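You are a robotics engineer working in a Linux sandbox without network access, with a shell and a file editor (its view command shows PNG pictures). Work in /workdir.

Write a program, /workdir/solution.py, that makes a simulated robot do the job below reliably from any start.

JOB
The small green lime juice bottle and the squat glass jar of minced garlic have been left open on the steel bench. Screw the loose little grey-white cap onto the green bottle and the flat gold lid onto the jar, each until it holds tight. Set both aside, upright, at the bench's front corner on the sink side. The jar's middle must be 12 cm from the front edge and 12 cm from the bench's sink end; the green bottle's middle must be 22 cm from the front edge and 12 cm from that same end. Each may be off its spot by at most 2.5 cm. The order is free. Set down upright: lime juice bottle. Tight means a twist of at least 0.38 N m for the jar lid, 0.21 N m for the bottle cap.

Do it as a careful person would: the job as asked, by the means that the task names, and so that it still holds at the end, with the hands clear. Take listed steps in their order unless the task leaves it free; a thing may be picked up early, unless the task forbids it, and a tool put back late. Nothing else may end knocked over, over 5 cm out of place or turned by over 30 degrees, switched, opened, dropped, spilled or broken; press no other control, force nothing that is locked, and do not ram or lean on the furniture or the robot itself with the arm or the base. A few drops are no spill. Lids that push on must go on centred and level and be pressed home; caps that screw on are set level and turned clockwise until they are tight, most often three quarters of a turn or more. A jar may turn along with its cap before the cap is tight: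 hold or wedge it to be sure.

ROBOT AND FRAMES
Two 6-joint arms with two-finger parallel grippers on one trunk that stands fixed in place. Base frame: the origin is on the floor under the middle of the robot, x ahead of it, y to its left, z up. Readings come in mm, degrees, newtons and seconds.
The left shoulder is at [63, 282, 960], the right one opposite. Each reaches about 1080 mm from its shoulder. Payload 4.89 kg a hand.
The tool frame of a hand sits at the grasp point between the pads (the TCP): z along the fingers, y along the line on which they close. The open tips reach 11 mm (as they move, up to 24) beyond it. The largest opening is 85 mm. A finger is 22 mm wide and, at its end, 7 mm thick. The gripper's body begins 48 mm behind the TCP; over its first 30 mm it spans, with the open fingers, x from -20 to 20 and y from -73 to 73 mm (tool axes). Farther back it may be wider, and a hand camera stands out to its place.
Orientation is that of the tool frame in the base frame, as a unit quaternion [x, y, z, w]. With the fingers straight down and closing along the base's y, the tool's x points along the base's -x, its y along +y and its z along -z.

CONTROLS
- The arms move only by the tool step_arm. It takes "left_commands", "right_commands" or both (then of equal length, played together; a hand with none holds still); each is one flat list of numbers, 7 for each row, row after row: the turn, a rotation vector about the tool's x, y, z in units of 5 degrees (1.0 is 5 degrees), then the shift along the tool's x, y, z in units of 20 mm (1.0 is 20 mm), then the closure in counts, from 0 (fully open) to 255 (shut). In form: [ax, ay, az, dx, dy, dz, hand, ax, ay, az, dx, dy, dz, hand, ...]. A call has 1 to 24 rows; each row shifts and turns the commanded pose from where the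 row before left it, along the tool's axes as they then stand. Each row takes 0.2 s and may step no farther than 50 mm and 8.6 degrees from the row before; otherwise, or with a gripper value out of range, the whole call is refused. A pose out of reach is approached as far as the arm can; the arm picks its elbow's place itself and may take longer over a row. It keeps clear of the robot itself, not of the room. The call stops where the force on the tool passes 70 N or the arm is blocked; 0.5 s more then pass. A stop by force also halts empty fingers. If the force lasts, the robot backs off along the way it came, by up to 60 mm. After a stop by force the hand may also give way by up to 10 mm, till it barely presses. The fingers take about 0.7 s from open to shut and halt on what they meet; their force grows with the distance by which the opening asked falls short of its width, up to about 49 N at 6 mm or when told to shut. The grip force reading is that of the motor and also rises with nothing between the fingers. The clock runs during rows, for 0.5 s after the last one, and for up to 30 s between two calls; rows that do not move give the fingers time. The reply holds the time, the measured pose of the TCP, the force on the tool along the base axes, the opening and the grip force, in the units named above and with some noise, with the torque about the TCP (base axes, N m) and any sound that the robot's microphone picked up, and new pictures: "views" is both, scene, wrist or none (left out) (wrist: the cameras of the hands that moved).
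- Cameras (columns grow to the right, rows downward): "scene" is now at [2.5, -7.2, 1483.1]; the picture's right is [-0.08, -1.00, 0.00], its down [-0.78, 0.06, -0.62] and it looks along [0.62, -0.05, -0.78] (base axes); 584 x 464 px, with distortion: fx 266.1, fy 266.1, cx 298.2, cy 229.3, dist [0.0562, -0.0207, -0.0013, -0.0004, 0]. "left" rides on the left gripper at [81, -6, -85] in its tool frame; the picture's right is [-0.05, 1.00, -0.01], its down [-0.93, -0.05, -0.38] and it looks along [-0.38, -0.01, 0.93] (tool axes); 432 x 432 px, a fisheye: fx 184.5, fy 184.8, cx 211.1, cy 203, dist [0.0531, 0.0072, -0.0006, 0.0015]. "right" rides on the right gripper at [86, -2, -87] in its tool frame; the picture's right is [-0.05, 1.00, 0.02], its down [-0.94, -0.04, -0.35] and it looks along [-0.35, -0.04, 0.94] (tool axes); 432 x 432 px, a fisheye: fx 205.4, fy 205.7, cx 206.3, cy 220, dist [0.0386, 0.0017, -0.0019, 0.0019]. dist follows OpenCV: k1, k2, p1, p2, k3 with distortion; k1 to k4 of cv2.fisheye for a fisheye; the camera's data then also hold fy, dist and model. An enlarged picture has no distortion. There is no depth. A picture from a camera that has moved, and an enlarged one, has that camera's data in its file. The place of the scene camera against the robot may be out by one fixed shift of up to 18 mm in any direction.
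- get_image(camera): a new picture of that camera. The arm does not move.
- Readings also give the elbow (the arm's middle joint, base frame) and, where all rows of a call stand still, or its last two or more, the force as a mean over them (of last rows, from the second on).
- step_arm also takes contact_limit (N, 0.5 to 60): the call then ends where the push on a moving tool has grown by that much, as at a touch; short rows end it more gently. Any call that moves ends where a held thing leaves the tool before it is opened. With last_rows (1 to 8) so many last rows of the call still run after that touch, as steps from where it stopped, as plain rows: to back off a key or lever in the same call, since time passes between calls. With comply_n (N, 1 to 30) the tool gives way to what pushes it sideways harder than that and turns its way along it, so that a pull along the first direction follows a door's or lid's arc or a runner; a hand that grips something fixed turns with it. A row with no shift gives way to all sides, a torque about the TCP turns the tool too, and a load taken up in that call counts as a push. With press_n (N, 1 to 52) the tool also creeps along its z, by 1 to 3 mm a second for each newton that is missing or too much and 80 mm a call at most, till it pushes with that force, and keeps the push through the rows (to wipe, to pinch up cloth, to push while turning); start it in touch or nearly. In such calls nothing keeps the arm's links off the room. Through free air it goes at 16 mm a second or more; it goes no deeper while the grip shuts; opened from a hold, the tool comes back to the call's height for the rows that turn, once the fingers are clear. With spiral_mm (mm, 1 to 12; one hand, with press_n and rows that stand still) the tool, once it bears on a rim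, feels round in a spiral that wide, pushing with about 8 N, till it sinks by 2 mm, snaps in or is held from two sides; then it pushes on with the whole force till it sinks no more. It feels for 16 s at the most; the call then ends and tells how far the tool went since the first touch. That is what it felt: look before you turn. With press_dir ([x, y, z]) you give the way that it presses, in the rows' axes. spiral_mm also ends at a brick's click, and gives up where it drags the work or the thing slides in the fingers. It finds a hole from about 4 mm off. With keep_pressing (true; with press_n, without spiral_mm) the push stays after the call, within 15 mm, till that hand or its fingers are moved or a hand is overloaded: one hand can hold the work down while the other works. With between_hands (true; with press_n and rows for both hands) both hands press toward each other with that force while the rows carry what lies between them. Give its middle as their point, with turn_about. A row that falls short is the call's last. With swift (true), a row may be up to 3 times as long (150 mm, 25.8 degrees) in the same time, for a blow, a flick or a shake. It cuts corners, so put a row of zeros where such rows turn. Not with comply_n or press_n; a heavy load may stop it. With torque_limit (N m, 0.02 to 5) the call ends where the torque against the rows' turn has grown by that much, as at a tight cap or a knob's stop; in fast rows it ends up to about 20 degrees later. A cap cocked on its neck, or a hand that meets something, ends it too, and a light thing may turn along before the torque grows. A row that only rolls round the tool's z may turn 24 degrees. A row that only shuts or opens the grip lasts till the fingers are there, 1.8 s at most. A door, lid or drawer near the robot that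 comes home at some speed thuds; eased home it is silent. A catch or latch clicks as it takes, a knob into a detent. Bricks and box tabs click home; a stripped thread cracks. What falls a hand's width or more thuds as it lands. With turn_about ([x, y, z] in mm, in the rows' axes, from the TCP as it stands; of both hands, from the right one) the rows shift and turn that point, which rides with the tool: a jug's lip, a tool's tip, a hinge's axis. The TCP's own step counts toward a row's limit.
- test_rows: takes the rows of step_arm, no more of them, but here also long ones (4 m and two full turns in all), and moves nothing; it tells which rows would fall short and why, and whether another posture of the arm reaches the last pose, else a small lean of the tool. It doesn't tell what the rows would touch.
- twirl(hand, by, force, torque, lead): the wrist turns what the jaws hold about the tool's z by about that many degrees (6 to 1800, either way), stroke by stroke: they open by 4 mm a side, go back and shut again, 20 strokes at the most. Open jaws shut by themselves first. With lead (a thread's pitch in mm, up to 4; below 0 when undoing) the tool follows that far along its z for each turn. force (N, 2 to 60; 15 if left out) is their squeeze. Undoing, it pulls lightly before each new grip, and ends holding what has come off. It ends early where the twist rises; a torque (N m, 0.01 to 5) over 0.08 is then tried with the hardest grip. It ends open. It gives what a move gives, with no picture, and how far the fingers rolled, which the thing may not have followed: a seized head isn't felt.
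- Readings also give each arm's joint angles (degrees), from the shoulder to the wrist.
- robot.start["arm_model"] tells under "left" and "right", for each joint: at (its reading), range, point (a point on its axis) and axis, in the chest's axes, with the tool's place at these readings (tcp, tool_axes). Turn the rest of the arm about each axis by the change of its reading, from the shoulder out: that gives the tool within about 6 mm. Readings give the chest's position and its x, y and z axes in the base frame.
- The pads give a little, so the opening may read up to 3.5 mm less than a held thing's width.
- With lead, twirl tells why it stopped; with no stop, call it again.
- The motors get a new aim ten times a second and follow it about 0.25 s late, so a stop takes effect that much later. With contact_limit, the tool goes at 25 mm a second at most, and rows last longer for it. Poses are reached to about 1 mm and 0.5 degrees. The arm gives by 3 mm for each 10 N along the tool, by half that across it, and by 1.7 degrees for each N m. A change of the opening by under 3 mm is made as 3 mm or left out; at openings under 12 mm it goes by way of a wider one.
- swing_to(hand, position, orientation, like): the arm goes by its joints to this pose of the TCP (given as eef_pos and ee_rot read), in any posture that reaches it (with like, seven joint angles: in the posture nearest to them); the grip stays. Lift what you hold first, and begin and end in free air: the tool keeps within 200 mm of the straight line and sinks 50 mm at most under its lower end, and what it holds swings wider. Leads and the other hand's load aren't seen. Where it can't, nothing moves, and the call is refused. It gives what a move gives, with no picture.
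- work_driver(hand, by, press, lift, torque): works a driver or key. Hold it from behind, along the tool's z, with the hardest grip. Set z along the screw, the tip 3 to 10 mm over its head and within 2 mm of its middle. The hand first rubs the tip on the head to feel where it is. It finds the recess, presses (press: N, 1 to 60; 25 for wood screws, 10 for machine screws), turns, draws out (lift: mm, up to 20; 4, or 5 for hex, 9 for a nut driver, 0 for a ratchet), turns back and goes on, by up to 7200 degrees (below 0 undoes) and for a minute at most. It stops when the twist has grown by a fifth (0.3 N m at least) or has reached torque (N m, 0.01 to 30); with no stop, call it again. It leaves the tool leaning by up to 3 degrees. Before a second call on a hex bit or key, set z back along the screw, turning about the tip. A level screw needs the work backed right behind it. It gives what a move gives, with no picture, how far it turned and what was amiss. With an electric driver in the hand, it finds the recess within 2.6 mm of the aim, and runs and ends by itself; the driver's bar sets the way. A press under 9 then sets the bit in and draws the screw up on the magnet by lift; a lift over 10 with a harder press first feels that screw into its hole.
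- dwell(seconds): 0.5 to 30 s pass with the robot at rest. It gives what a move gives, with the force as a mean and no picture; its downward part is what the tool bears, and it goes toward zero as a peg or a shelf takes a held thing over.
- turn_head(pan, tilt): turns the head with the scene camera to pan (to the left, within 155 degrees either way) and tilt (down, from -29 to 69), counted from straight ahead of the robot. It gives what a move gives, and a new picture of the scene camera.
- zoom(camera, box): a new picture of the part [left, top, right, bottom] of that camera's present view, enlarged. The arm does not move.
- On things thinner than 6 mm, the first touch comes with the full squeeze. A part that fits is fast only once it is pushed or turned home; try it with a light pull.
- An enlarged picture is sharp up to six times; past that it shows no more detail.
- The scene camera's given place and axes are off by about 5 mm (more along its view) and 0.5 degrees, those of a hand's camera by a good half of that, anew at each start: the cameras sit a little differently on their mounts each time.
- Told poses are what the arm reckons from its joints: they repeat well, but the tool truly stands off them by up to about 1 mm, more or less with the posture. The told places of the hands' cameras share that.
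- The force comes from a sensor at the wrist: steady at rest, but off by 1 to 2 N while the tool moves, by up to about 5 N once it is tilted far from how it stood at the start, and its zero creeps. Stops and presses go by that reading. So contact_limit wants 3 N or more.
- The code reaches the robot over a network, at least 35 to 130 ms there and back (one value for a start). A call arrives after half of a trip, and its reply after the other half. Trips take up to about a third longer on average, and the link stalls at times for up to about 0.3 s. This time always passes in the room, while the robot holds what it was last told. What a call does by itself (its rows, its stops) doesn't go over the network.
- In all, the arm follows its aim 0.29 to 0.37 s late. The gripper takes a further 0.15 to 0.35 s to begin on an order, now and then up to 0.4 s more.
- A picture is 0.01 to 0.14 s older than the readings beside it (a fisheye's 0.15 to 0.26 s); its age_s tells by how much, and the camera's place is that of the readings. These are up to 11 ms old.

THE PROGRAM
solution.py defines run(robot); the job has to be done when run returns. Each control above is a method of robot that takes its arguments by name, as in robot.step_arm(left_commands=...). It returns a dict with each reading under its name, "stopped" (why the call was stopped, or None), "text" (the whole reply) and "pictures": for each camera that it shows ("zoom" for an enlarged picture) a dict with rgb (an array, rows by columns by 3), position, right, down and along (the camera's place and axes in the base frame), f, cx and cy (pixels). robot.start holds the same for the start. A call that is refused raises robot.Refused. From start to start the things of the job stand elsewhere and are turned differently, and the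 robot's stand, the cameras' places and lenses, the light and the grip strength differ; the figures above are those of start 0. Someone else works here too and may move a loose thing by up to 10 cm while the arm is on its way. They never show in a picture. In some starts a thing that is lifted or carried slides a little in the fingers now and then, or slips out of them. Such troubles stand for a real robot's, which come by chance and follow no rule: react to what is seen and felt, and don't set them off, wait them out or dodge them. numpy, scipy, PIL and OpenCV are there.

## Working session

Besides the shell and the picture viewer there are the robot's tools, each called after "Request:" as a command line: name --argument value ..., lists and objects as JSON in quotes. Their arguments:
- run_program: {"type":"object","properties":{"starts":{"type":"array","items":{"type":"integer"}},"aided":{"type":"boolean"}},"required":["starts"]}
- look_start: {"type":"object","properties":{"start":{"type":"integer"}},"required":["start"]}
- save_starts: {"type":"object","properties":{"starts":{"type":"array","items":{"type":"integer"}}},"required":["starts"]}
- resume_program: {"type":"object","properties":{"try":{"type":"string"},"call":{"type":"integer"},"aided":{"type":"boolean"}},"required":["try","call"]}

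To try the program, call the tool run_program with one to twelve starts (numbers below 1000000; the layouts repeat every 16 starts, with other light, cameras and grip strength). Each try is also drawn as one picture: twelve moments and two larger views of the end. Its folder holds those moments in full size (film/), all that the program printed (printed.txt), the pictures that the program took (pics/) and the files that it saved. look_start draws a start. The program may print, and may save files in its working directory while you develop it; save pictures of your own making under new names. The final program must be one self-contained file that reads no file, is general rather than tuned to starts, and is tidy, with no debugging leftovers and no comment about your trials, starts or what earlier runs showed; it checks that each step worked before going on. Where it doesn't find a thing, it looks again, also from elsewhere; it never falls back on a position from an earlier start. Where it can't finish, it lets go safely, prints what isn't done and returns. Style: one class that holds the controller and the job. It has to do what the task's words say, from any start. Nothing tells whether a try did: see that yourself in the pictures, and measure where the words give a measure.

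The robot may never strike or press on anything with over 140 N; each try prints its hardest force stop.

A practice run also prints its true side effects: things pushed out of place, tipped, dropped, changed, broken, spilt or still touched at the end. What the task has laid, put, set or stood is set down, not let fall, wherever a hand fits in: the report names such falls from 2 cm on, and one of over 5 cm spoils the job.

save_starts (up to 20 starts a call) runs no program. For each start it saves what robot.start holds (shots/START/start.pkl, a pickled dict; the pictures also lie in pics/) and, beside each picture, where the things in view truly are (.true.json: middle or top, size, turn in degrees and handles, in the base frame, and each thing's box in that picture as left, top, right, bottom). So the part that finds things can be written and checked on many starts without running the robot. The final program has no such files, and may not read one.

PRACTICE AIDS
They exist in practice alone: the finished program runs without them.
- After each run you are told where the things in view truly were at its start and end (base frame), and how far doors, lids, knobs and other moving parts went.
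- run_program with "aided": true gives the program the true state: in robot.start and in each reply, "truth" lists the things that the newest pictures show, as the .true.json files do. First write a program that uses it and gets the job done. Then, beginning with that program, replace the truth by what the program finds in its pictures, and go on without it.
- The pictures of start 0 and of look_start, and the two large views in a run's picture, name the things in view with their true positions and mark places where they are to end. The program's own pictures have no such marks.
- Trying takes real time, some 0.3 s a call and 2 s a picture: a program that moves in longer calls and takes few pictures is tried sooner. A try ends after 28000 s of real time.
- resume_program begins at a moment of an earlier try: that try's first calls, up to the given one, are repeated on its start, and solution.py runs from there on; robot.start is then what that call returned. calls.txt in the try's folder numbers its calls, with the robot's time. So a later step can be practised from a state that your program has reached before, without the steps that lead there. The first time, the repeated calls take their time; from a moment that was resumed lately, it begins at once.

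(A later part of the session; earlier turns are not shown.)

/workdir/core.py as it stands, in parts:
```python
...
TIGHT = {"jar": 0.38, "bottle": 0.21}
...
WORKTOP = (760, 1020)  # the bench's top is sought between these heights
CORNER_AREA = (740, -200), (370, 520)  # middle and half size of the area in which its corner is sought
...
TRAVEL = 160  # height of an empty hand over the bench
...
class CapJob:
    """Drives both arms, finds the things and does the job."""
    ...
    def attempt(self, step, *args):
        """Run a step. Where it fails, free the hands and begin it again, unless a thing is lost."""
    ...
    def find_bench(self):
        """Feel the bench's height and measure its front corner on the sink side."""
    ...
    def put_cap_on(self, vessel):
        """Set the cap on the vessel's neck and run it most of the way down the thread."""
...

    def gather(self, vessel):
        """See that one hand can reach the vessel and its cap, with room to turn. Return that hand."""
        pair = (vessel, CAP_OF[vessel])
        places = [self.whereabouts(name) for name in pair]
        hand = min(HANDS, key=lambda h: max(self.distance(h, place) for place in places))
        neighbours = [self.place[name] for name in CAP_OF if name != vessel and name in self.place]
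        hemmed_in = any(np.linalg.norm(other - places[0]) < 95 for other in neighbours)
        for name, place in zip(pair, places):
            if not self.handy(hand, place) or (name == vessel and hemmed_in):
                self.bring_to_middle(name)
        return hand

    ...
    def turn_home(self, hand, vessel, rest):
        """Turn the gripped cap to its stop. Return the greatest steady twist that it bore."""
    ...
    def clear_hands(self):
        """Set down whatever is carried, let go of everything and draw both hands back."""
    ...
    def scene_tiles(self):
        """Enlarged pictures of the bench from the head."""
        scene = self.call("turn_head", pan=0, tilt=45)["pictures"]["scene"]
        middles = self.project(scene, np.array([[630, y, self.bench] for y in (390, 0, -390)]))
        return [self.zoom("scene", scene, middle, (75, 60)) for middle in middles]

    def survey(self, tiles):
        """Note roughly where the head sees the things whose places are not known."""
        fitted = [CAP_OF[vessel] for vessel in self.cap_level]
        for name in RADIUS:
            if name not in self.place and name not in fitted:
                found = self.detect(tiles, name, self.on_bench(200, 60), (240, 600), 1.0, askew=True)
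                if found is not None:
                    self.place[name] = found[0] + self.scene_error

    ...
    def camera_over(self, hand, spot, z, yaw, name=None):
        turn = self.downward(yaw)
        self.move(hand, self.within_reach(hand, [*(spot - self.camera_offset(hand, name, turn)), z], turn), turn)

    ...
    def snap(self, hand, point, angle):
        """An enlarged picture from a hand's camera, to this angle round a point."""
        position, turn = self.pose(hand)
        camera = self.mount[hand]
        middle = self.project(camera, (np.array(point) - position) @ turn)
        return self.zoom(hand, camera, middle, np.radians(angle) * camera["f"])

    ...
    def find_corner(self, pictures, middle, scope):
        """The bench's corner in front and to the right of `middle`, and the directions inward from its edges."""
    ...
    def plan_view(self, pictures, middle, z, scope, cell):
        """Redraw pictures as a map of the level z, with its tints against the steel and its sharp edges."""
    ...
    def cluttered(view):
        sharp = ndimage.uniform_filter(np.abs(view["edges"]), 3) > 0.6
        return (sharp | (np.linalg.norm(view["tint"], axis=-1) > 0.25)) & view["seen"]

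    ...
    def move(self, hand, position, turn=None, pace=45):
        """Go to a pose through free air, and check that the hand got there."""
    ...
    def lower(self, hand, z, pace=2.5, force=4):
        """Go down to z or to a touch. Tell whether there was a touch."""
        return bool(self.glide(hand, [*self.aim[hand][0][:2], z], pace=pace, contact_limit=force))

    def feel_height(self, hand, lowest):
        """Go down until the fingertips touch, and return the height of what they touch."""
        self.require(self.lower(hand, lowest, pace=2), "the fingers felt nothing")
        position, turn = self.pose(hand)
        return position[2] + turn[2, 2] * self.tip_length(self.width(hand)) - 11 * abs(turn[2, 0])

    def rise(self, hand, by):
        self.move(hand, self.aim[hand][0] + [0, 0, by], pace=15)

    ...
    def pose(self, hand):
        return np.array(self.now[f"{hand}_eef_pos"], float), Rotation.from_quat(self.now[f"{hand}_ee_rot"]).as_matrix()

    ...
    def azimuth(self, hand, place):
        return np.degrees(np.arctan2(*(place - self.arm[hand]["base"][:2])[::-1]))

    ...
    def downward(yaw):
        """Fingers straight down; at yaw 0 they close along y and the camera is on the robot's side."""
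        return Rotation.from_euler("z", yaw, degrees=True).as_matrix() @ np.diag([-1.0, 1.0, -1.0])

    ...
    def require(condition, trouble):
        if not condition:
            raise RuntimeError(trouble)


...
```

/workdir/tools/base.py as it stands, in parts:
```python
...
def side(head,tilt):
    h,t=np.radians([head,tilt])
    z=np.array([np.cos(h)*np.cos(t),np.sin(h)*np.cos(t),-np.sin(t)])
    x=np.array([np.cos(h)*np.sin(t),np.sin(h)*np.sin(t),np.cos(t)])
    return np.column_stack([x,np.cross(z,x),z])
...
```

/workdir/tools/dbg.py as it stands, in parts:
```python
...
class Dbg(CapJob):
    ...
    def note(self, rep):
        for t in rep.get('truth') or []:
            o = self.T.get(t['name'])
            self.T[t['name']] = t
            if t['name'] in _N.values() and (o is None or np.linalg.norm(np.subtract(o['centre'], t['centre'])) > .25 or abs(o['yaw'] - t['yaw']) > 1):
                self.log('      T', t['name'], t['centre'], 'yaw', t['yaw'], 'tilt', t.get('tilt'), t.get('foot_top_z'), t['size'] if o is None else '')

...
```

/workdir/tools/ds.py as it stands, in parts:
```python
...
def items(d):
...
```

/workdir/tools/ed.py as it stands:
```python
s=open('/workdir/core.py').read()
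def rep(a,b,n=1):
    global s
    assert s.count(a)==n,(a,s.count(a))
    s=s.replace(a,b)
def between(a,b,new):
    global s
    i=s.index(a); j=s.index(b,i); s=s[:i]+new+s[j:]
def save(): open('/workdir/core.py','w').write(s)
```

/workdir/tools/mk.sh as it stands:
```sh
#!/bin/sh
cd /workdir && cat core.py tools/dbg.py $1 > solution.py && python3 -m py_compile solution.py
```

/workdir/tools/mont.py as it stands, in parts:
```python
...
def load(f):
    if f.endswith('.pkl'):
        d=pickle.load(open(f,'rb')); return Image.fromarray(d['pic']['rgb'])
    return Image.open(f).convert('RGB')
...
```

View /workdir/runs/036_start100/film.png

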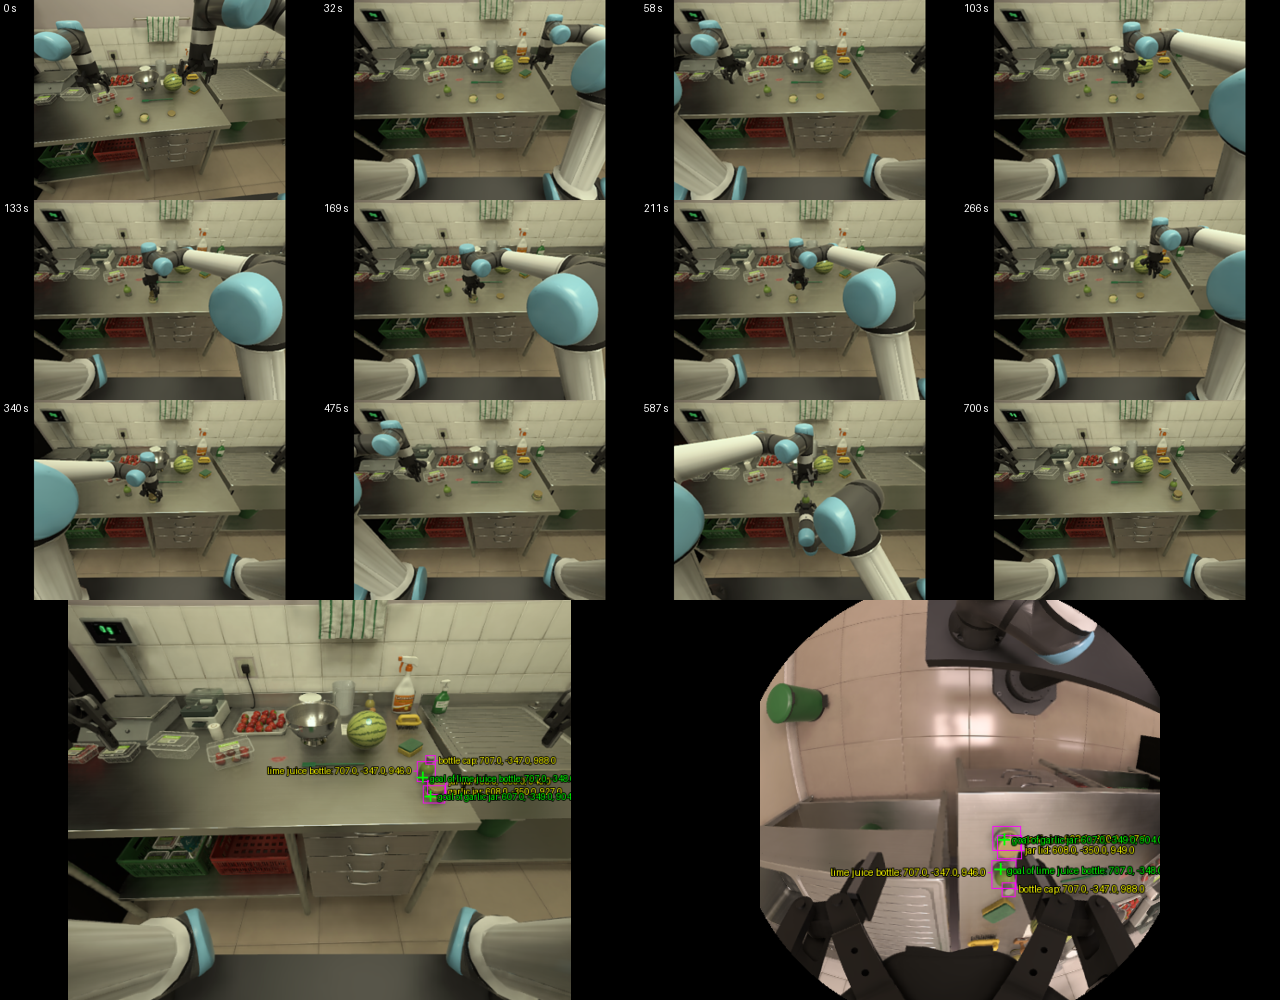

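```bash
cd /workdir; cmp core.py solution.py && echo same; ls runs/036_start100 runs/036_start100/film; sed -n 62,175p core.py
```

```text
same
runs/036_start100:
calls.txt
film
film.png
pics
printed.txt
solution.py

runs/036_start100/film:
00_0s.png
01_32s.png
02_58s.png
03_103s.png
04_133s.png
05_169s.png
06_211s.png
07_266s.png
08_340s.png
09_475s.png
10_587s.png
11_700s.png
    def run(self):
        if self.attempt(self.find_bench):
            for name in RADIUS:
                self.attempt(self.find, name)
            for vessel in CAP_OF:
                self.attempt(self.finish, vessel)
            for vessel in sorted(self.aside):
                self.attempt(self.set_aside, vessel)
        self.attempt(self.clear_hands)
        undone = [f"the {v} is not closed tight" for v in CAP_OF if v not in self.tight]
        undone += [f"the {v} is not on its spot" for v in CAP_OF if v not in self.aside]
        print("Not done: " + "; ".join(undone) if undone else "Both are closed tight and set aside.")

    def attempt(self, step, *args):
        """Run a step. Where it fails, free the hands and begin it again, unless a thing is lost."""
        for _ in range(TRIES):
            try:
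                if self.interrupted:
                    self.clear_hands()
                self.interrupted = True
                step(*args)
                self.interrupted = False
                return True
            except (RuntimeError, self.robot.Refused) as trouble:
                print("Trouble:", trouble)
            except LookupError as trouble:
                print("Giving up:", trouble)
                break
        return False

    def finish(self, vessel):
        """Do what is left to do for one vessel."""
        if vessel not in self.cap_level:
            self.put_cap_on(vessel)
        if vessel not in self.tight:
            self.tighten(vessel)
        self.set_aside(vessel)

    def find_bench(self):
        """Feel the bench's height and measure its front corner on the sink side."""
        hand = "right"
        self.clear_hands()
        tiles = self.scene_tiles()
        corner, axes = self.find_corner(tiles, *CORNER_AREA)
        middle = corner + np.array([150, 150]) @ axes
        pictures = []
        for side in (-90, 90):
            self.camera_over(hand, middle, WORKTOP[1] + 130, self.azimuth(hand, middle) + side)
            pictures.append(self.snap(hand, [*middle, self.bench], 28))
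        view = self.plan_view(pictures[1:], middle, self.bench, 170, 1.0)
        room = ndimage.distance_transform_edt(~self.cluttered(view) & view["seen"])
        worth = np.minimum(room, 110) - 0.2 * np.linalg.norm(view["xy"] - middle, axis=-1)
        best = np.unravel_index(worth.argmax(), worth.shape)
        self.require(room[best] > 65, "no bare place on the bench to touch")
        spot = view["xy"][best]
        self.move(hand, [*spot, WORKTOP[1] + 20], self.downward(0))
        self.require(self.lower(hand, WORKTOP[0], pace=5), "the bench was not felt")
        self.rise(hand, 4)
        self.bench = self.feel_height(hand, self.pose(hand)[0][2] - 12)
        rough = self.find_corner(tiles, *CORNER_AREA)[0]
        (first, axes), (second, other_axes) = (self.find_corner([p], rough + 130, 250) for p in pictures)
        self.require(np.linalg.norm(first - second) < 30, "the views of the corner disagree")
        axes = axes + other_axes
        self.corner, self.bench_axes = (first + second) / 2, axes / np.linalg.norm(axes[0])
        self.scene_error = self.corner - rough
        self.rise_clear(hand)
        self.survey(tiles)

    def put_cap_on(self, vessel):
        """Set the cap on the vessel's neck and run it most of the way down the thread."""
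        cap = CAP_OF[vessel]
        hand = self.gather(vessel)
        sighted = self.sight(hand, vessel)
        rim = self.feel_rim(hand, vessel)
        self.pinpoint(hand, vessel)
        self.require(np.linalg.norm(self.place[vessel] - sighted) < 4, f"the {vessel} is no longer where it was")
        self.sight(hand, cap)
        self.pinpoint(hand, cap)
        hang = self.grasp(hand, cap)
        self.bring_onto_neck(hand, vessel, rim, hang)
        self.start_thread(hand, cap)
        self.cap_level[vessel] = self.pose(hand)[0][2] - self.bench
        self.cap_width[vessel] = self.width(hand)
        del self.place[cap]
        self.let_go(hand)

    def tighten(self, vessel):
        """Hold the vessel with one hand and turn its cap home with the other."""
        cap = CAP_OF[vessel]
        hand = self.nearer_hand(self.whereabouts(vessel))
        spot = self.holding_spot(vessel)
        if np.linalg.norm(self.sight(hand, vessel) - spot) > 8:
            self.relocate(hand, vessel, spot)
            self.sight(hand, vessel)
        place = self.place[vessel]
        self.require(np.linalg.norm(place - spot) < 12, f"the {vessel} is not where it can be held")
        wound_back = self.downward(self.azimuth(hand, place) + 60)
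        self.move(hand, [*place, self.bench + TRAVEL], wound_back)
        self.hold(OTHER[hand], vessel)
        self.set_jaws(hand, 2 * RADIUS[cap] + 16)
        level = self.bench + self.cap_level[vessel]
        self.move(hand, [*place, level + 35])
        self.require(not self.lower(hand, level), f"the fingers met the {cap}'s top")
        rest = self.twist(hand)
        self.set_jaws(hand, SHUT)
        if self.width(hand) < self.cap_width[vessel] - 3:
            del self.cap_level[vessel]
            raise RuntimeError(f"the {cap} has come off")
        self.require(self.turn_home(hand, vessel, rest) > 1.1 * TIGHT[vessel], f"the {cap} does not come tight")
        self.tight.add(vessel)
        self.let_go(hand)
        self.end_hold()

    def set_aside(self, vessel):
```

```bash
cd /workdir && PYTHONPATH=tools python3 - <<'EOF'
from ed import *
rep('''        self.require(self.turn_home(hand, vessel, rest) > 1.1 * TIGHT[vessel], f"the {cap} does not come tight")
''','''        twist = self.turn_home(hand, vessel, rest)
        self.require(twist > 1.1 * TIGHT[vessel], f"the {cap} does not come tight")
        print(f"The {cap} is tight at {twist:.2f} N m.")
''')
save()
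EOF
cp core.py solution.py && python3 -m py_compile solution.py && echo ok
```

```text
ok
```

Request:
run_program --starts '[101,102,103,104,105,106,107,108,109,110,111,112]'

```text
start 101: the program ran to its end; ended at 583 s after 366 calls; force stops 0; side effects: none; picture: runs/037_start101/film.png
truly, at the start (base frame, mm): lime juice bottle middle [677.0, 192.0, 908.0], turned -44.0 degrees; garlic jar middle [520.0, -19.0, 890.0], turned -65.0 degrees; packing bench top [899.0, 297.0, 867.0], turned -89.0 degrees; jar lid middle [638.0, -137.0, 872.0], turned -101.0 degrees; bottle cap middle [629.0, 288.0, 878.0], turned -30.0 degrees
truly, at the end (base frame, mm): lime juice bottle middle [708.0, -379.0, 908.0], turned -16.0 degrees; garlic jar middle [610.0, -380.0, 890.0], turned 160.0 degrees; packing bench top [899.0, 297.0, 867.0], turned -89.0 degrees; jar lid middle [610.0, -380.0, 911.0], turned 22.0 degrees; bottle cap middle [708.0, -379.0, 949.0], turned 174.0 degrees
truly, parts that move: top supply cabinet drawer slides from 0 (shut) to 460 (open) mm: 0 at the start, 0 to 0 on the way, 0 at the end; second supply cabinet drawer slides from 0 (shut) to 460 (open) mm: 0 at the start, 0 to 0 on the way, 0 at the end; returned clamshell lid turns from 0 (shut) to 150 (open) degrees: -0 at the start, -0 to -0 on the way, -0 at the end; empty clamshell lid turns from 0 (shut) to 150 (open) degrees: -0 at the start, -0 to -0 on the way, -0 at the end
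The lid is tight at 0.66 N m.
The cap is tight at 0.36 N m.
Both are closed tight and set aside.

start 102: the program ran to its end; ended at 588 s after 360 calls; force stops 0; side effects: none; picture: runs/037_start102/film.png
truly, at the start (base frame, mm): lime juice bottle middle [748.0, 367.0, 971.0], turned 105.0 degrees; garlic jar middle [745.0, 246.0, 952.0], turned 161.0 degrees; packing bench top [944.0, 442.0, 927.0], turned -84.0 degrees; bottle cap middle [656.0, 418.0, 938.0], turned -30.0 degrees; jar lid middle [717.0, -43.0, 932.0], turned -76.0 degrees
truly, at the end (base frame, mm): lime juice bottle middle [803.0, -300.0, 971.0], turned 125.0 degrees; garlic jar middle [703.0, -312.0, 952.0], turned 42.0 degrees; packing bench top [944.0, 442.0, 927.0], turned -84.0 degrees; jar lid middle [703.0, -312.0, 975.0], turned 95.0 degrees
truly, parts that move: top supply cabinet drawer slides from 0 (shut) to 489 (open) mm: 0 at the start, 0 to 0 on the way, 0 at the end; returned clamshell lid turns from 0 (shut) to 150 (open) degrees: -0 at the start, -0 to -0 on the way, -0 at the end; empty clamshell lid turns from 0 (shut) to 150 (open) degrees: -0 at the start, -0 to -0 on the way, -0 at the end; second supply cabinet drawer slides from 0 (shut) to 489 (open) mm: 0 at the start, 0 to 0 on the way, 0 at the end
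The lid is tight at 0.74 N m.
The cap is tight at 0.45 N m.
Both are closed tight and set aside.

start 103: the program ran to its end; ended at 588 s after 344 calls; force stops 0; side effects: none; picture: runs/037_start103/film.png
truly, at the start (base frame, mm): lime juice bottle middle [600.0, 180.0, 933.0], turned 125.0 degrees; garlic jar middle [735.0, 131.0, 915.0], turned 90.0 degrees; packing bench top [973.0, 408.0, 891.0], turned -88.0 degrees; bottle cap middle [698.0, 388.0, 902.0], turned -58.0 degrees
truly, at the end (base frame, mm): lime juice bottle middle [793.0, -299.0, 933.0], turned -153.0 degrees; garlic jar middle [691.0, -303.0, 915.0], turned 10.0 degrees; packing bench top [973.0, 408.0, 891.0], turned -88.0 degrees; jar lid middle [691.0, -303.0, 937.0], turned 110.0 degrees
truly, parts that move: top supply cabinet drawer slides from 0 (shut) to 475 (open) mm: 0 at the start, 0 to 0 on the way, 0 at the end; second supply cabinet drawer slides from 0 (shut) to 475 (open) mm: 0 at the start, 0 to 0 on the way, 0 at the end; returned clamshell lid turns from 0 (shut) to 150 (open) degrees: -0 at the start, -0 to -0 on the way, -0 at the end; empty clamshell lid turns from 0 (shut) to 150 (open) degrees: -0 at the start, -0 to -0 on the way, -0 at the end
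The lid is tight at 0.62 N m.
Trouble: the cap slid in the fingers
The cap is tight at 0.34 N m.
Both are closed tight and set aside.

start 104: the program ran to its end; ended at 605 s after 364 calls; force stops 0; side effects: none; picture: runs/037_start104/film.png
truly, at the start (base frame, mm): lime juice bottle middle [548.0, 206.0, 953.0], turned 89.0 degrees; garlic jar middle [663.0, 156.0, 933.0], turned 49.0 degrees; packing bench top [961.0, 336.0, 909.0], turned -92.0 degrees; jar lid middle [654.0, -107.0, 914.0], turned -37.0 degrees; bottle cap middle [679.0, 333.0, 921.0], turned -82.0 degrees
truly, at the end (base frame, mm): lime juice bottle middle [721.0, -357.0, 953.0], turned 52.0 degrees; garlic jar middle [620.0, -351.0, 933.0], turned 7.0 degrees; packing bench top [961.0, 336.0, 909.0], turned -92.0 degrees; jar lid middle [620.0, -351.0, 955.0], turned 128.0 degrees; bottle cap middle [721.0, -357.0, 997.0], turned 55.0 degrees
truly, parts that move: top supply cabinet drawer slides from 0 (shut) to 475 (open) mm: 0 at the start, 0 to 0 on the way, 0 at the end; second supply cabinet drawer slides from 0 (shut) to 475 (open) mm: 0 at the start, 0 to 0 on the way, 0 at the end; returned clamshell lid turns from 0 (shut) to 150 (open) degrees: -0 at the start, -0 to -0 on the way, -0 at the end; empty clamshell lid turns from 0 (shut) to 150 (open) degrees: -0 at the start, -0 to -0 on the way, -0 at the end
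Trouble: the lid slid in the fingers
The lid is tight at 0.63 N m.
The cap is tight at 0.54 N m.
Both are closed tight and set aside.

start 105: the program ran to its end; ended at 522 s after 315 calls; force stops 0; side effects: none; picture: runs/037_start105/film.png
truly, at the start (base frame, mm): lime juice bottle middle [810.0, 244.0, 964.0], turned 147.0 degrees; garlic jar middle [685.0, 189.0, 942.0], turned -174.0 degrees; packing bench top [978.0, 410.0, 918.0], turned -88.0 degrees; jar lid middle [693.0, -64.0, 924.0], turned -140.0 degrees
truly, at the end (base frame, mm): lime juice bottle middle [788.0, -321.0, 964.0], turned 160.0 degrees; garlic jar middle [688.0, -326.0, 942.0], turned 62.0 degrees; packing bench top [978.0, 410.0, 918.0], turned -88.0 degrees; jar lid middle [688.0, -326.0, 965.0], turned -136.0 degrees; bottle cap middle [788.0, -321.0, 1008.0], turned 85.0 degrees
truly, parts that move: top supply cabinet drawer slides from 0 (shut) to 489 (open) mm: 0 at the start, 0 to 0 on the way, 0 at the end; returned clamshell lid turns from 0 (shut) to 150 (open) degrees: -0 at the start, -0 to -0 on the way, -0 at the end; empty clamshell lid turns from 0 (shut) to 150 (open) degrees: -0 at the start, -0 to -0 on the way, -0 at the end; second supply cabinet drawer slides from 0 (shut) to 489 (open) mm: 0 at the start, 0 to 0 on the way, 0 at the end
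The lid is tight at 0.75 N m.
The cap is tight at 0.45 N m.
Both are closed tight and set aside.

start 106: the program ran to its end; ended at 556 s after 333 calls; force stops 0; side effects: none; picture: runs/037_start106/film.png
truly, at the start (base frame, mm): lime juice bottle middle [757.0, 385.0, 941.0], turned 136.0 degrees; garlic jar middle [757.0, 262.0, 921.0], turned -122.0 degrees; packing bench top [937.0, 461.0, 897.0], turned -85.0 degrees; bottle cap middle [666.0, 440.0, 909.0], turned -44.0 degrees
truly, at the end (base frame, mm): lime juice bottle middle [782.0, -254.0, 941.0], turned 29.0 degrees; garlic jar middle [682.0, -263.0, 921.0], turned 155.0 degrees; packing bench top [937.0, 461.0, 897.0], turned -85.0 degrees; jar lid middle [682.0, -263.0, 943.0], turned 52.0 degrees
truly, parts that move: top supply cabinet drawer slides from 0 (shut) to 475 (open) mm: 0 at the start, 0 to 0 on the way, 0 at the end; second supply cabinet drawer slides from 0 (shut) to 475 (open) mm: 0 at the start, 0 to 0 on the way, 0 at the end; returned clamshell lid turns from 0 (shut) to 150 (open) degrees: -0 at the start, -0 to -0 on the way, -0 at the end; empty clamshell lid turns from 0 (shut) to 150 (open) degrees: -0 at the start, -0 to -0 on the way, -0 at the end
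Trouble: the fingers felt nothing
The lid is tight at 0.78 N m.
The cap is tight at 0.54 N m.
Both are closed tight and set aside.

start 107: the program ran to its end; ended at 536 s after 317 calls; force stops 0; side effects: none; picture: runs/037_start107/film.png
truly, at the start (base frame, mm): lime juice bottle middle [860.0, 235.0, 962.0], turned -46.0 degrees; garlic jar middle [786.0, -19.0, 942.0], turned -46.0 degrees
truly, at the end (base frame, mm): lime juice bottle middle [774.0, -380.0, 962.0], turned -42.0 degrees; garlic jar middle [674.0, -380.0, 942.0], turned -144.0 degrees; packing bench top [1008.0, 339.0, 917.0], turned -91.0 degrees; jar lid middle [674.0, -380.0, 965.0], turned 1.0 degrees; bottle cap middle [774.0, -380.0, 1007.0], turned 117.0 degrees
truly, parts that move: top supply cabinet drawer slides from 0 (shut) to 487 (open) mm: 0 at the start, 0 to 0 on the way, 0 at the end; second supply cabinet drawer slides from 0 (shut) to 487 (open) mm: 0 at the start, 0 to 0 on the way, 0 at the end; returned clamshell lid turns from 0 (shut) to 150 (open) degrees: -0 at the start, -0 to -0 on the way, -0 at the end; empty clamshell lid turns from 0 (shut) to 150 (open) degrees: -0 at the start, -0 to -0 on the way, -0 at the end
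The lid is tight at 0.70 N m.
The cap is tight at 0.51 N m.
Both are closed tight and set aside.

start 108: the program ran to its end; ended at 551 s after 327 calls; force stops 0; side effects: none; picture: runs/037_start108/film.png
truly, at the start (base frame, mm): lime juice bottle middle [670.0, 157.0, 979.0], turned 114.0 degrees; garlic jar middle [736.0, 20.0, 962.0], turned 174.0 degrees; packing bench top [976.0, 399.0, 937.0], turned -87.0 degrees
truly, at the end (base frame, mm): lime juice bottle middle [788.0, -341.0, 979.0], turned 35.0 degrees; garlic jar middle [688.0, -345.0, 962.0], turned 159.0 degrees; packing bench top [976.0, 399.0, 937.0], turned -87.0 degrees; jar lid middle [688.0, -345.0, 986.0], turned 33.0 degrees; bottle cap middle [788.0, -341.0, 1021.0], turned -10.0 degrees
truly, parts that move: top supply cabinet drawer slides from 0 (shut) to 490 (open) mm: 0 at the start, 0 to 0 on the way, 0 at the end; second supply cabinet drawer slides from 0 (shut) to 490 (open) mm: 0 at the start, 0 to 0 on the way, 0 at the end; returned clamshell lid turns from 0 (shut) to 150 (open) degrees: -0 at the start, -0 to -0 on the way, -0 at the end; empty clamshell lid turns from 0 (shut) to 150 (open) degrees: -0 at the start, -0 to -0 on the way, -0 at the end
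Trouble: the views of the corner disagree
Trouble: the jar slipped out of the fingers
The lid is tight at 0.64 N m.
The cap is tight at 0.43 N m.
Both are closed tight and set aside.

start 109: the program ran to its end; ended at 963 s after 538 calls; force stops 0; side effects: none; picture: runs/037_start109/film.png
truly, at the start (base frame, mm): lime juice bottle middle [600.0, 121.0, 914.0], turned 152.0 degrees; garlic jar middle [561.0, -119.0, 894.0], turned -103.0 degrees; packing bench top [983.0, 225.0, 872.0], turned -96.0 degrees; jar lid middle [670.0, -165.0, 877.0], turned -134.0 degrees
truly, at the end (base frame, mm): lime juice bottle middle [714.0, -423.0, 914.0], turned 107.0 degrees; garlic jar middle [615.0, -412.0, 894.0], turned 178.0 degrees; packing bench top [983.0, 225.0, 872.0], turned -96.0 degrees; jar lid middle [615.0, -412.0, 914.0], turned -9.0 degrees; bottle cap middle [714.0, -423.0, 955.0], turned 71.0 degrees
truly, parts that move: top supply cabinet drawer slides from 0 (shut) to 460 (open) mm: 0 at the start, 0 to 0 on the way, 0 at the end; second supply cabinet drawer slides from 0 (shut) to 460 (open) mm: 0 at the start, 0 to 0 on the way, 0 at the end; returned clamshell lid turns from 0 (shut) to 150 (open) degrees: -0 at the start, -0 to -0 on the way, -0 at the end; empty clamshell lid turns from 0 (shut) to 150 (open) degrees: -0 at the start, -0 to -0 on the way, -0 at the end
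Trouble: the lid slid in the fingers
Trouble: the lid slid in the fingers
Trouble: the lid slid in the fingers
The lid is tight at 0.62 N m.
Trouble: the cap slid in the fingers
The cap is tight at 0.37 N m.
Both are closed tight and set aside.

start 110: the program ran to its end; ended at 902 s after 518 calls; force stops 0; side effects: none; picture: runs/037_start110/film.png
truly, at the start (base frame, mm): lime juice bottle middle [683.0, 136.0, 924.0], turned -152.0 degrees; garlic jar middle [631.0, 40.0, 904.0], turned -11.0 degrees; packing bench top [956.0, 325.0, 881.0], turned -88.0 degrees; bottle cap middle [676.0, 307.0, 892.0], turned -83.0 degrees
truly, at the end (base frame, mm): lime juice bottle middle [780.0, -357.0, 924.0], turned 124.0 degrees; garlic jar middle [680.0, -362.0, 904.0], turned -169.0 degrees; packing bench top [956.0, 325.0, 881.0], turned -88.0 degrees; jar lid middle [680.0, -362.0, 925.0], turned -135.0 degrees
truly, parts that move: top supply cabinet drawer slides from 0 (shut) to 462 (open) mm: 0 at the start, 0 to 0 on the way, 0 at the end; second supply cabinet drawer slides from 0 (shut) to 462 (open) mm: 0 at the start, 0 to 0 on the way, 0 at the end; returned clamshell lid turns from 0 (shut) to 150 (open) degrees: -0 at the start, -0 to -0 on the way, -0 at the end; empty clamshell lid turns from 0 (shut) to 150 (open) degrees: -0 at the start, -0 to -0 on the way, -0 at the end
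Trouble: the lid slid in the fingers
The lid is tight at 0.87 N m.
Trouble: the cap slid in the fingers
Trouble: the cap slid in the fingers
Trouble: the cap slid in the fingers
The cap is tight at 0.35 N m.
Both are closed tight and set aside.

start 111: the program ran to its end; ended at 538 s after 303 calls; force stops 0; side effects: none; picture: runs/037_start111/film.png
truly, at the start (base frame, mm): lime juice bottle middle [591.0, 149.0, 945.0], turned -124.0 degrees; garlic jar middle [617.0, -89.0, 928.0], turned -45.0 degrees
truly, at the end (base frame, mm): lime juice bottle middle [800.0, -316.0, 945.0], turned -75.0 degrees; garlic jar middle [700.0, -322.0, 928.0], turned -105.0 degrees; packing bench top [956.0, 399.0, 905.0], turned -86.0 degrees; jar lid middle [700.0, -322.0, 949.0], turned -9.0 degrees
truly, parts that move: top supply cabinet drawer slides from 0 (shut) to 475 (open) mm: 0 at the start, 0 to 0 on the way, 0 at the end; second supply cabinet drawer slides from 0 (shut) to 475 (open) mm: 0 at the start, 0 to 0 on the way, 0 at the end; returned clamshell lid turns from 0 (shut) to 150 (open) degrees: -0 at the start, -0 to -0 on the way, -0 at the end; empty clamshell lid turns from 0 (shut) to 150 (open) degrees: -0 at the start, -0 to -0 on the way, -0 at the end
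The lid is tight at 0.69 N m.
The cap is tight at 0.37 N m.
Both are closed tight and set aside.

start 112: the program ran to its end; ended at 538 s after 316 calls; force stops 0; side effects: none; picture: runs/037_start112/film.png
truly, at the start (base frame, mm): lime juice bottle middle [576.0, 268.0, 920.0], turned 132.0 degrees; garlic jar middle [741.0, 53.0, 899.0], turned -125.0 degrees; packing bench top [894.0, 429.0, 877.0], turned -86.0 degrees; bottle cap middle [615.0, 404.0, 888.0], turned -63.0 degrees; jar lid middle [666.0, -27.0, 882.0], turned -37.0 degrees
truly, at the end (base frame, mm): lime juice bottle middle [746.0, -266.0, 920.0], turned 36.0 degrees; garlic jar middle [646.0, -273.0, 899.0], turned 159.0 degrees; packing bench top [894.0, 429.0, 877.0], turned -86.0 degrees; jar lid middle [646.0, -273.0, 919.0], turned 167.0 degrees
truly, parts that move: top supply cabinet drawer slides from 0 (shut) to 465 (open) mm: 0 at the start, 0 to 0 on the way, 0 at the end; second supply cabinet drawer slides from 0 (shut) to 465 (open) mm: 0 at the start, 0 to 0 on the way, 0 at the end; returned clamshell lid turns from 0 (shut) to 150 (open) degrees: -0 at the start, -0 to -0 on the way, -0 at the end; empty clamshell lid turns from 0 (shut) to 150 (open) degrees: -0 at the start, -0 to -0 on the way, -0 at the end
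Trouble: the fingers felt nothing
The lid is tight at 0.61 N m.
The cap is tight at 0.54 N m.
Both are closed tight and set aside.
```

```bash
cd /workdir; cat > tools/goal.py <<'EOF'
"""True goals by layout, from the aided runs' truth."""
import glob,pickle,re,numpy as np
def goals(start):
    for d in sorted(glob.glob('/workdir/runs/0[23]*_start*'),reverse=True):
        s=int(d.split('start')[1])
        if s%16!=start%16: continue
        zs=sorted(glob.glob(d+'/z*.pkl'),key=lambda f:int(re.findall(r'z(\d+)',f)[-1]))
        if not zs: continue
        T=pickle.load(open(zs[-1],'rb'))['T']
        if 'packing bench' not in T or 'bottle cap' not in T or abs(T['bottle cap']['centre'][1]-T['lime juice bottle']['centre'][1])>3: continue
        t=T['packing bench']; a=np.radians(t['yaw']); u=np.array([np.cos(a),np.sin(a)]); v=np.array([-u[1],u[0]]); k=t['size'][0]/1600
        c=np.array(t['top'][:2])+u*(t['size'][0]/2+20*k)-v*(t['size'][1]/2+20*k); ax=np.array([v,-u])
        z=lambda n:T[n]['centre'][2]
        return c,ax,z('jar lid'),z('bottle cap')
def show(E):
    for s,(j,b) in E.items():
        c,ax,zl,zc=goals(s)
        print(s,'jar',np.round((j-c)@ax.T),'bottle',np.round((b-c)@ax.T),'off',*[round(np.linalg.norm((p-c)@ax.T-g)) for p,g in((j,(120,120)),(b,(220,120)))],'| home z lid,cap',zl,zc)
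EOF
PYTHONPATH=tools python3 -c "
from goal import *
show({101:((610,-380),(708,-379)),102:((703,-312),(803,-300)),103:((691,-303),(793,-299)),104:((620,-351),(721,-357)),105:((688,-326),(788,-321)),106:((682,-263),(782,-254)),107:((674,-380),(774,-380)),108:((688,-345),(788,-341)),109:((615,-412),(714,-423)),110:((680,-362),(780,-357)),111:((700,-322),(800,-316)),112:((646,-273),(746,-266))})"
ls runs/037_start108/pics | head -30 | tr '\n' ' '; cat > tools/ends.py <<'EOF'
import sys,glob
from PIL import Image,ImageDraw
ds=sys.argv[1:]; W=Image.new('RGB',(4*330,-(-len(ds)//4)*200))
for i,d in enumerate(ds):
    f=sorted(glob.glob(d+'/pics/*.png'))[-1]
    a=Image.open(f).convert('RGB').resize((200,200))
    g=sorted(glob.glob(d+'/film/*.png'))[-1]
    b=Image.open(g).convert('RGB'); w,h=b.size
    b=b.crop((int(.58*w),int(.28*h),int(.58*w)+int(.2*w),int(.28*h)+int(.2*w*200/130))).resize((130,200),Image.LANCZOS)
    x,y=i%4*330,i//4*200; W.paste(b,(x,y)); W.paste(a,(x+130,y)); ImageDraw.Draw(W).text((x+3,y+3),d.split('start')[1],fill=(255,255,0))
W.save('/tmp/ends.png')
EOF
python3 tools/ends.py runs/037_start*
```

```text
101 jar [116. 121.] bottle [214. 121.] off 5 6 | home z lid,cap 911.0 949.0
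102 jar [124. 119.] bottle [225. 120.] off 4 5 | home z lid,cap 975.0 1015.0
103 jar [123. 119.] bottle [225. 120.] off 3 5 | home z lid,cap 937.0 973.0
104 jar [113. 122.] bottle [214. 119.] off 7 6 | home z lid,cap 955.0 997.0
105 jar [128. 119.] bottle [228. 121.] off 8 8 | home z lid,cap 965.0 1008.0
106 jar [125. 117.] bottle [226. 119.] off 6 6 | home z lid,cap 943.0 985.0
107 jar [119. 115.] bottle [219. 117.] off 5 3 | home z lid,cap 965.0 1007.0
108 jar [117. 118.] bottle [217. 116.] off 4 5 | home z lid,cap 986.0 1021.0
109 jar [116. 121.] bottle [216. 121.] off 4 4 | home z lid,cap 914.0 955.0
110 jar [118. 120.] bottle [218. 121.] off 2 2 | home z lid,cap 925.0 966.0
111 jar [124. 119.] bottle [225. 118.] off 5 5 | home z lid,cap 949.0 985.0
112 jar [124. 120.] bottle [224. 120.] off 4 4 | home z lid,cap 919.0 962.0
000_left.json 000_left.png 000_right.json 000_right.png 000_scene.json 000_scene.png 003_scene.json 003_scene.png 004_zoom.json 004_zoom.png 005_zoom.json 005_zoom.png 006_zoom.json 006_zoom.png 008_zoom.json 008_zoom.png 011_zoom.json 011_zoom.png 020_scene.json 020_scene.png 021_zoom.json 021_zoom.png 022_zoom.json 022_zoom.png 023_zoom.json 023_zoom.png 026_zoom.json 026_zoom.png 029_zoom.json 029_zoom.png 
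```

View /tmp/ends.png

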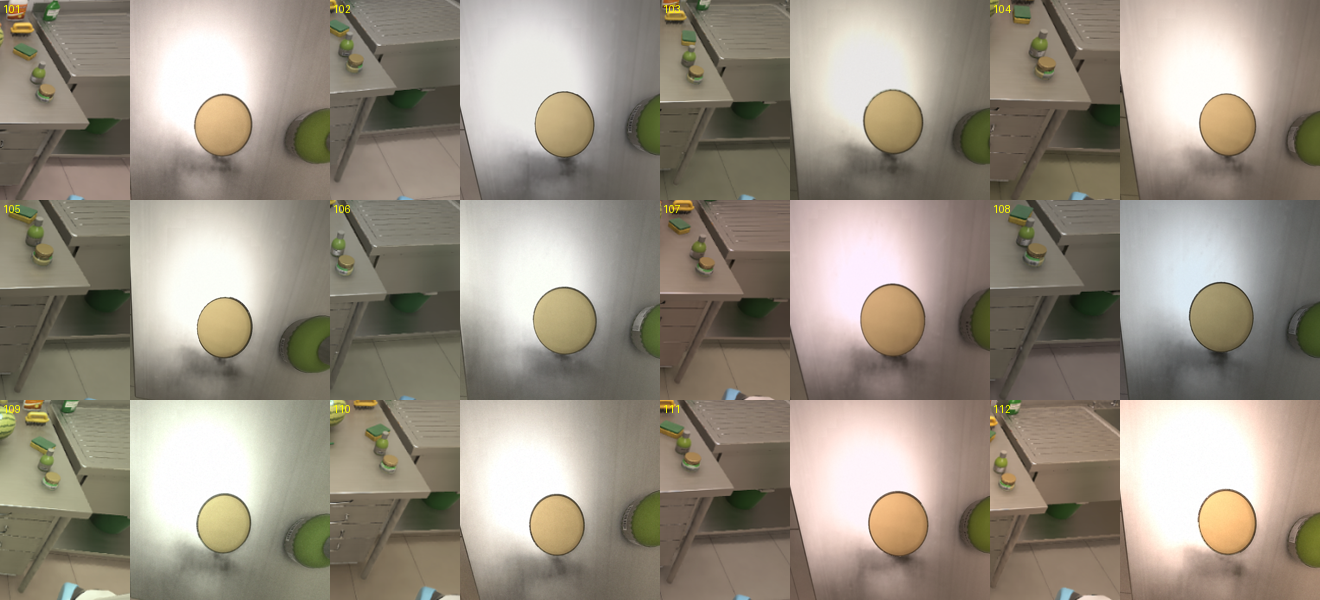

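```bash
cd /workdir; cmp core.py solution.py && echo same; cat runs/037_start108/pics/008_zoom.json | head -c 600; echo; PYTHONPATH=tools:. python3 - <<'EOF'
import json,numpy as np,core
from PIL import Image
from goal import goals
np.set_printoptions(precision=1,suppress=True)
d='/workdir/runs/037_start108/pics/'
def ld(n):
    p={k:(np.array(v) if isinstance(v,list) else v) for k,v in json.load(open(f'{d}{n:03d}_zoom.json')).items()}
    p['rgb']=np.array(Image.open(f'{d}{n:03d}_zoom.png').convert('RGB')); return p
c,ax,*_=goals(108)
j=core.CapJob.__new__(core.CapJob)
for T,P in (((4,5,6),(8,11)),((21,22,23),(26,29))):
    tiles=[ld(n) for n in T]
    j.bench=890.; c0=j.find_corner(tiles,*core.CORNER_AREA)[0]
    j.bench=937.; r=j.find_corner(tiles,*core.CORNER_AREA)[0]
    print('guess',c0-c,'rough',r-c,[j.find_corner([ld(n)],r+130,250)[0]-c for n in P])
W=Image.new('RGB',(1200,300))
for i,n in enumerate((8,11,26,29)): W.paste(Image.fromarray(ld(n)['rgb']).resize((300,300)),(300*i,0))
W.save('/tmp/c.png')
EOF
```

```text
same
{"position": [771.7, -365.5, 1235.4], "right": [0.9963, 0.0858, 0.0001], "down": [0.0784, -0.9101, 0.4069], "along": [0.035, -0.4054, -0.9134], "f": 297.0, "cx": 217.2, "cy": 406.4, "age_s": 0.23}Traceback (most recent call last):
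  File "<stdin>", line 1, in <module>
  File "/workdir/core.py", line 5, in <module>
    import cv2
ModuleNotFoundError: No module named 'cv2'
```

View /tmp/c.png

```text
The path /tmp/c.png does not exist. Please provide a valid path.
```

```bash
cd /workdir && echo "PYTHONPATH=$PYTHONPATH"; cat > tools/c108.py <<'EOF'
import sys; sys.path[:0]=['/workdir','/workdir/tools']
import json,numpy as np,core
from PIL import Image
from goal import goals
np.set_printoptions(precision=1,suppress=True)
d='/workdir/runs/037_start108/pics/'
def ld(n):
    p={k:(np.array(v) if isinstance(v,list) else v) for k,v in json.load(open(f'{d}{n:03d}_zoom.json')).items()}
    p['rgb']=np.array(Image.open(f'{d}{n:03d}_zoom.png').convert('RGB')); return p
c,ax,*_=goals(108)
j=core.CapJob.__new__(core.CapJob)
for T,P in (((4,5,6),(8,11)),((21,22,23),(26,29))):
    tiles=[ld(n) for n in T]
    j.bench=890.; c0=j.find_corner(tiles,*core.CORNER_AREA)[0]
    j.bench=937.; r=j.find_corner(tiles,*core.CORNER_AREA)[0]
    print('guess',c0-c,'rough',r-c,[j.find_corner([ld(n)],r+130,250)[0]-c for n in P],[ld(n)['position'][:2]-c for n in P])
W=Image.new('RGB',(1200,300))
for i,n in enumerate((8,11,26,29)): W.paste(Image.fromarray(ld(n)['rgb']).resize((300,300)),(300*i,0))
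W.save('/tmp/c.png')
EOF
python3 tools/c108.py
```

```text
guess [ 53.1 -55. ] rough [  4.9 -14.5] [array([64.7,  6.5]), array([-1.6, -4.5])] [array([194.5, 103.2]), array([195.6, 103.1])]
guess [ 53.1 -55. ] rough [  4.9 -14.5] [array([-3.2, -0.7]), array([-4.1, -2.8])] [array([146.2, 142.6]), array([146.5, 143. ])]
```

View /tmp/c.png

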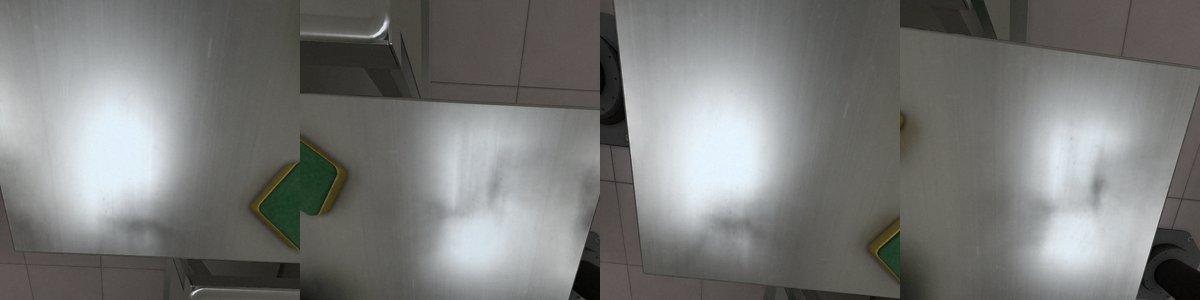

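```bash
cd /workdir && cp core.py core_finalA.py && PYTHONPATH=tools python3 - <<'EOF'
from ed import *
between("    def find_bench(self):","    def put_cap_on(self, vessel):",'''    def find_bench(self):
        """Find the bench's height, its front corner on the sink side and, roughly, the things on it."""
        hand = "right"
        self.clear_hands()
        tiles = self.scene_tiles()
        rough, axes = self.find_corner(tiles, *CORNER_AREA)
        self.bench = self.feel_bench(hand, rough + 150 * axes.sum(axis=0))
        rough, axes = self.find_corner(tiles, *CORNER_AREA)
        middle = rough + 125 * axes.sum(axis=0)
        pictures = [self.overview(hand, middle, self.bench + 260, side) for side in (-90, 90)]
        corners, axes = zip(*(self.find_corner([picture], middle, 250) for picture in pictures))
        self.require(np.linalg.norm(corners[0] - corners[1]) < 25, "the views of the corner disagree")
        self.corner, self.bench_axes = np.mean(corners, axis=0), np.mean(axes, axis=0)
        self.scene_error = self.corner - rough
        self.survey(tiles)

''')
rep('''    def gather(self, vessel):''','''    def feel_bench(self, hand, near):
        """Touch a bare part of the bench near this place and return its height."""
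        view = self.plan_view([self.overview(hand, near, WORKTOP[1] + 130, 90)], near, self.bench, 170, 1.0)
        room = ndimage.distance_transform_edt(~self.cluttered(view) & view["seen"])
        worth = np.minimum(room, 110) - 0.2 * np.linalg.norm(view["xy"] - near, axis=-1)
        best = np.unravel_index(worth.argmax(), worth.shape)
        self.require(room[best] > 65, "no bare place on the bench to touch")
        self.move(hand, [*view["xy"][best], WORKTOP[1] + 20], self.downward(0))
        self.require(self.lower(hand, WORKTOP[0], pace=5), "the bench was not felt")
        self.rise(hand, 4)
        height = self.feel_height(hand, self.pose(hand)[0][2] - 12)
        self.rise(hand, TRAVEL)
        return height

    def gather(self, vessel):''')
rep('''    def survey(self, tiles):''','''    def overview(self, hand, spot, z, side):
        """A wide picture from high above a spot, with the hand turned to one side."""
        self.camera_over(hand, spot, z, self.azimuth(hand, spot) + side)
        return self.snap(hand, [*spot, self.bench], 28)

    def survey(self, tiles):''')
save()
EOF
cat > /tmp/x.py <<'EOF'


def run(robot):
    j = Dbg(robot)
    got = []
    fc = j.find_corner
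    j.find_corner = lambda *a: (got.append(fc(*a)), got[-1])[1]
    j.attempt(j.find_bench)
    j.clear_hands()
    j.note(robot.get_image(camera='scene'))
    t = j.T['packing bench']
    a = np.radians(t['yaw']); u = np.array([np.cos(a), np.sin(a)]); v = np.array([-u[1], u[0]]); k = t['size'][0] / 1600
    c = np.array(t['top'][:2]) + u * (t['size'][0] / 2 + 20 * k) - v * (t['size'][1] / 2 + 20 * k)
    print([np.round(g[0] - c).tolist() for g in got], len(j.place))
EOF
tools/mk.sh /tmp/x.py
```

```text
(no output)
```

Request:
run_program --starts '[108,10,53]' --aided true

```text
start 108: the program ran to its end; ended at 41 s after 19 calls; force stops 0; side effects: none; picture: runs/038_start108/film.png
truly, at the start (base frame, mm): lime juice bottle middle [670.0, 157.0, 979.0], turned 114.0 degrees; garlic jar middle [736.0, 20.0, 962.0], turned 174.0 degrees; packing bench top [976.0, 399.0, 937.0], turned -87.0 degrees
truly, at the end (base frame, mm): lime juice bottle middle [670.0, 157.0, 979.0], turned 114.0 degrees; garlic jar middle [736.0, 20.0, 962.0], turned 174.0 degrees; packing bench top [976.0, 399.0, 937.0], turned -87.0 degrees; bottle cap middle [697.0, 383.0, 948.0], turned -102.0 degrees
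truly, parts that move: top supply cabinet drawer slides from 0 (shut) to 490 (open) mm: 0 at the start, 0 to 0 on the way, 0 at the end; second supply cabinet drawer slides from 0 (shut) to 490 (open) mm: 0 at the start, 0 to 0 on the way, 0 at the end
[[53.0, -55.0], [5.0, -14.0], [-2.0, -0.0], [-1.0, -4.0]] 4

start 10: the program ran to its end; ended at 43 s after 20 calls; force stops 0; side effects: none; picture: runs/038_start10/film.png
truly, at the start (base frame, mm): lime juice bottle middle [757.0, 385.0, 941.0], turned 136.0 degrees; garlic jar middle [757.0, 262.0, 921.0], turned -122.0 degrees; packing bench top [937.0, 460.0, 897.0], turned -86.0 degrees; bottle cap middle [666.0, 439.0, 909.0], turned -44.0 degrees; jar lid middle [678.0, -7.0, 902.0], turned -32.0 degrees
truly, at the end (base frame, mm): lime juice bottle middle [757.0, 385.0, 941.0], turned 136.0 degrees; garlic jar middle [757.0, 262.0, 921.0], turned -122.0 degrees; packing bench top [937.0, 460.0, 897.0], turned -86.0 degrees; bottle cap middle [666.0, 439.0, 909.0], turned -44.0 degrees
truly, parts that move: top supply cabinet drawer slides from 0 (shut) to 475 (open) mm: 0 at the start, 0 to 0 on the way, 0 at the end; second supply cabinet drawer slides from 0 (shut) to 475 (open) mm: 0 at the start, 0 to 0 on the way, 0 at the end
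[[22.0, 5.0], [15.0, 9.0], [2.0, -11.0], [6.0, -1.0]] 4

start 53: the program ran to its end; ended at 44 s after 20 calls; force stops 0; side effects: none; picture: runs/038_start53/film.png
truly, at the start (base frame, mm): lime juice bottle middle [677.0, 192.0, 908.0], turned -44.0 degrees; garlic jar middle [520.0, -19.0, 890.0], turned -65.0 degrees; packing bench top [899.0, 297.0, 867.0], turned -89.0 degrees; bottle cap middle [629.0, 288.0, 878.0], turned -30.0 degrees; jar lid middle [638.0, -137.0, 872.0], turned -101.0 degrees; stirring paddle middle [741.0, -45.0, 871.0], turned -93.0 degrees; returned clamshell lid middle [849.0, 350.0, 931.0], turned to -0.0 degrees (shut 0.0, open 150.0); strawberry middle [807.0, 383.0, 885.0], turned 33.0 degrees
truly, at the end (base frame, mm): lime juice bottle middle [677.0, 192.0, 908.0], turned -44.0 degrees; garlic jar middle [520.0, -19.0, 890.0], turned -65.0 degrees; packing bench top [899.0, 297.0, 867.0], turned -89.0 degrees; bottle cap middle [629.0, 288.0, 878.0], turned -30.0 degrees
truly, parts that move: returned clamshell lid turns from 0 (shut) to 150 (open) degrees: -0 at the start, -0 to -0 on the way, -0 at the end; top supply cabinet drawer slides from 0 (shut) to 460 (open) mm: 0 at the start, 0 to 0 on the way, 0 at the end; second supply cabinet drawer slides from 0 (shut) to 460 (open) mm: 0 at the start, 0 to 0 on the way, 0 at the end
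[[-49.0, 15.0], [-32.0, -5.0], [-10.0, 2.0], [-5.0, 5.0]] 4
```

```bash
cd /workdir && cp core.py solution.py && python3 -m py_compile solution.py && awk 'length>120' solution.py | wc -l && grep -cE "open\(|truth|pickle|Dbg" solution.py; tail -4 solution.py
```

```text
0
0


def run(robot):
    CapJob(robot).run()
```

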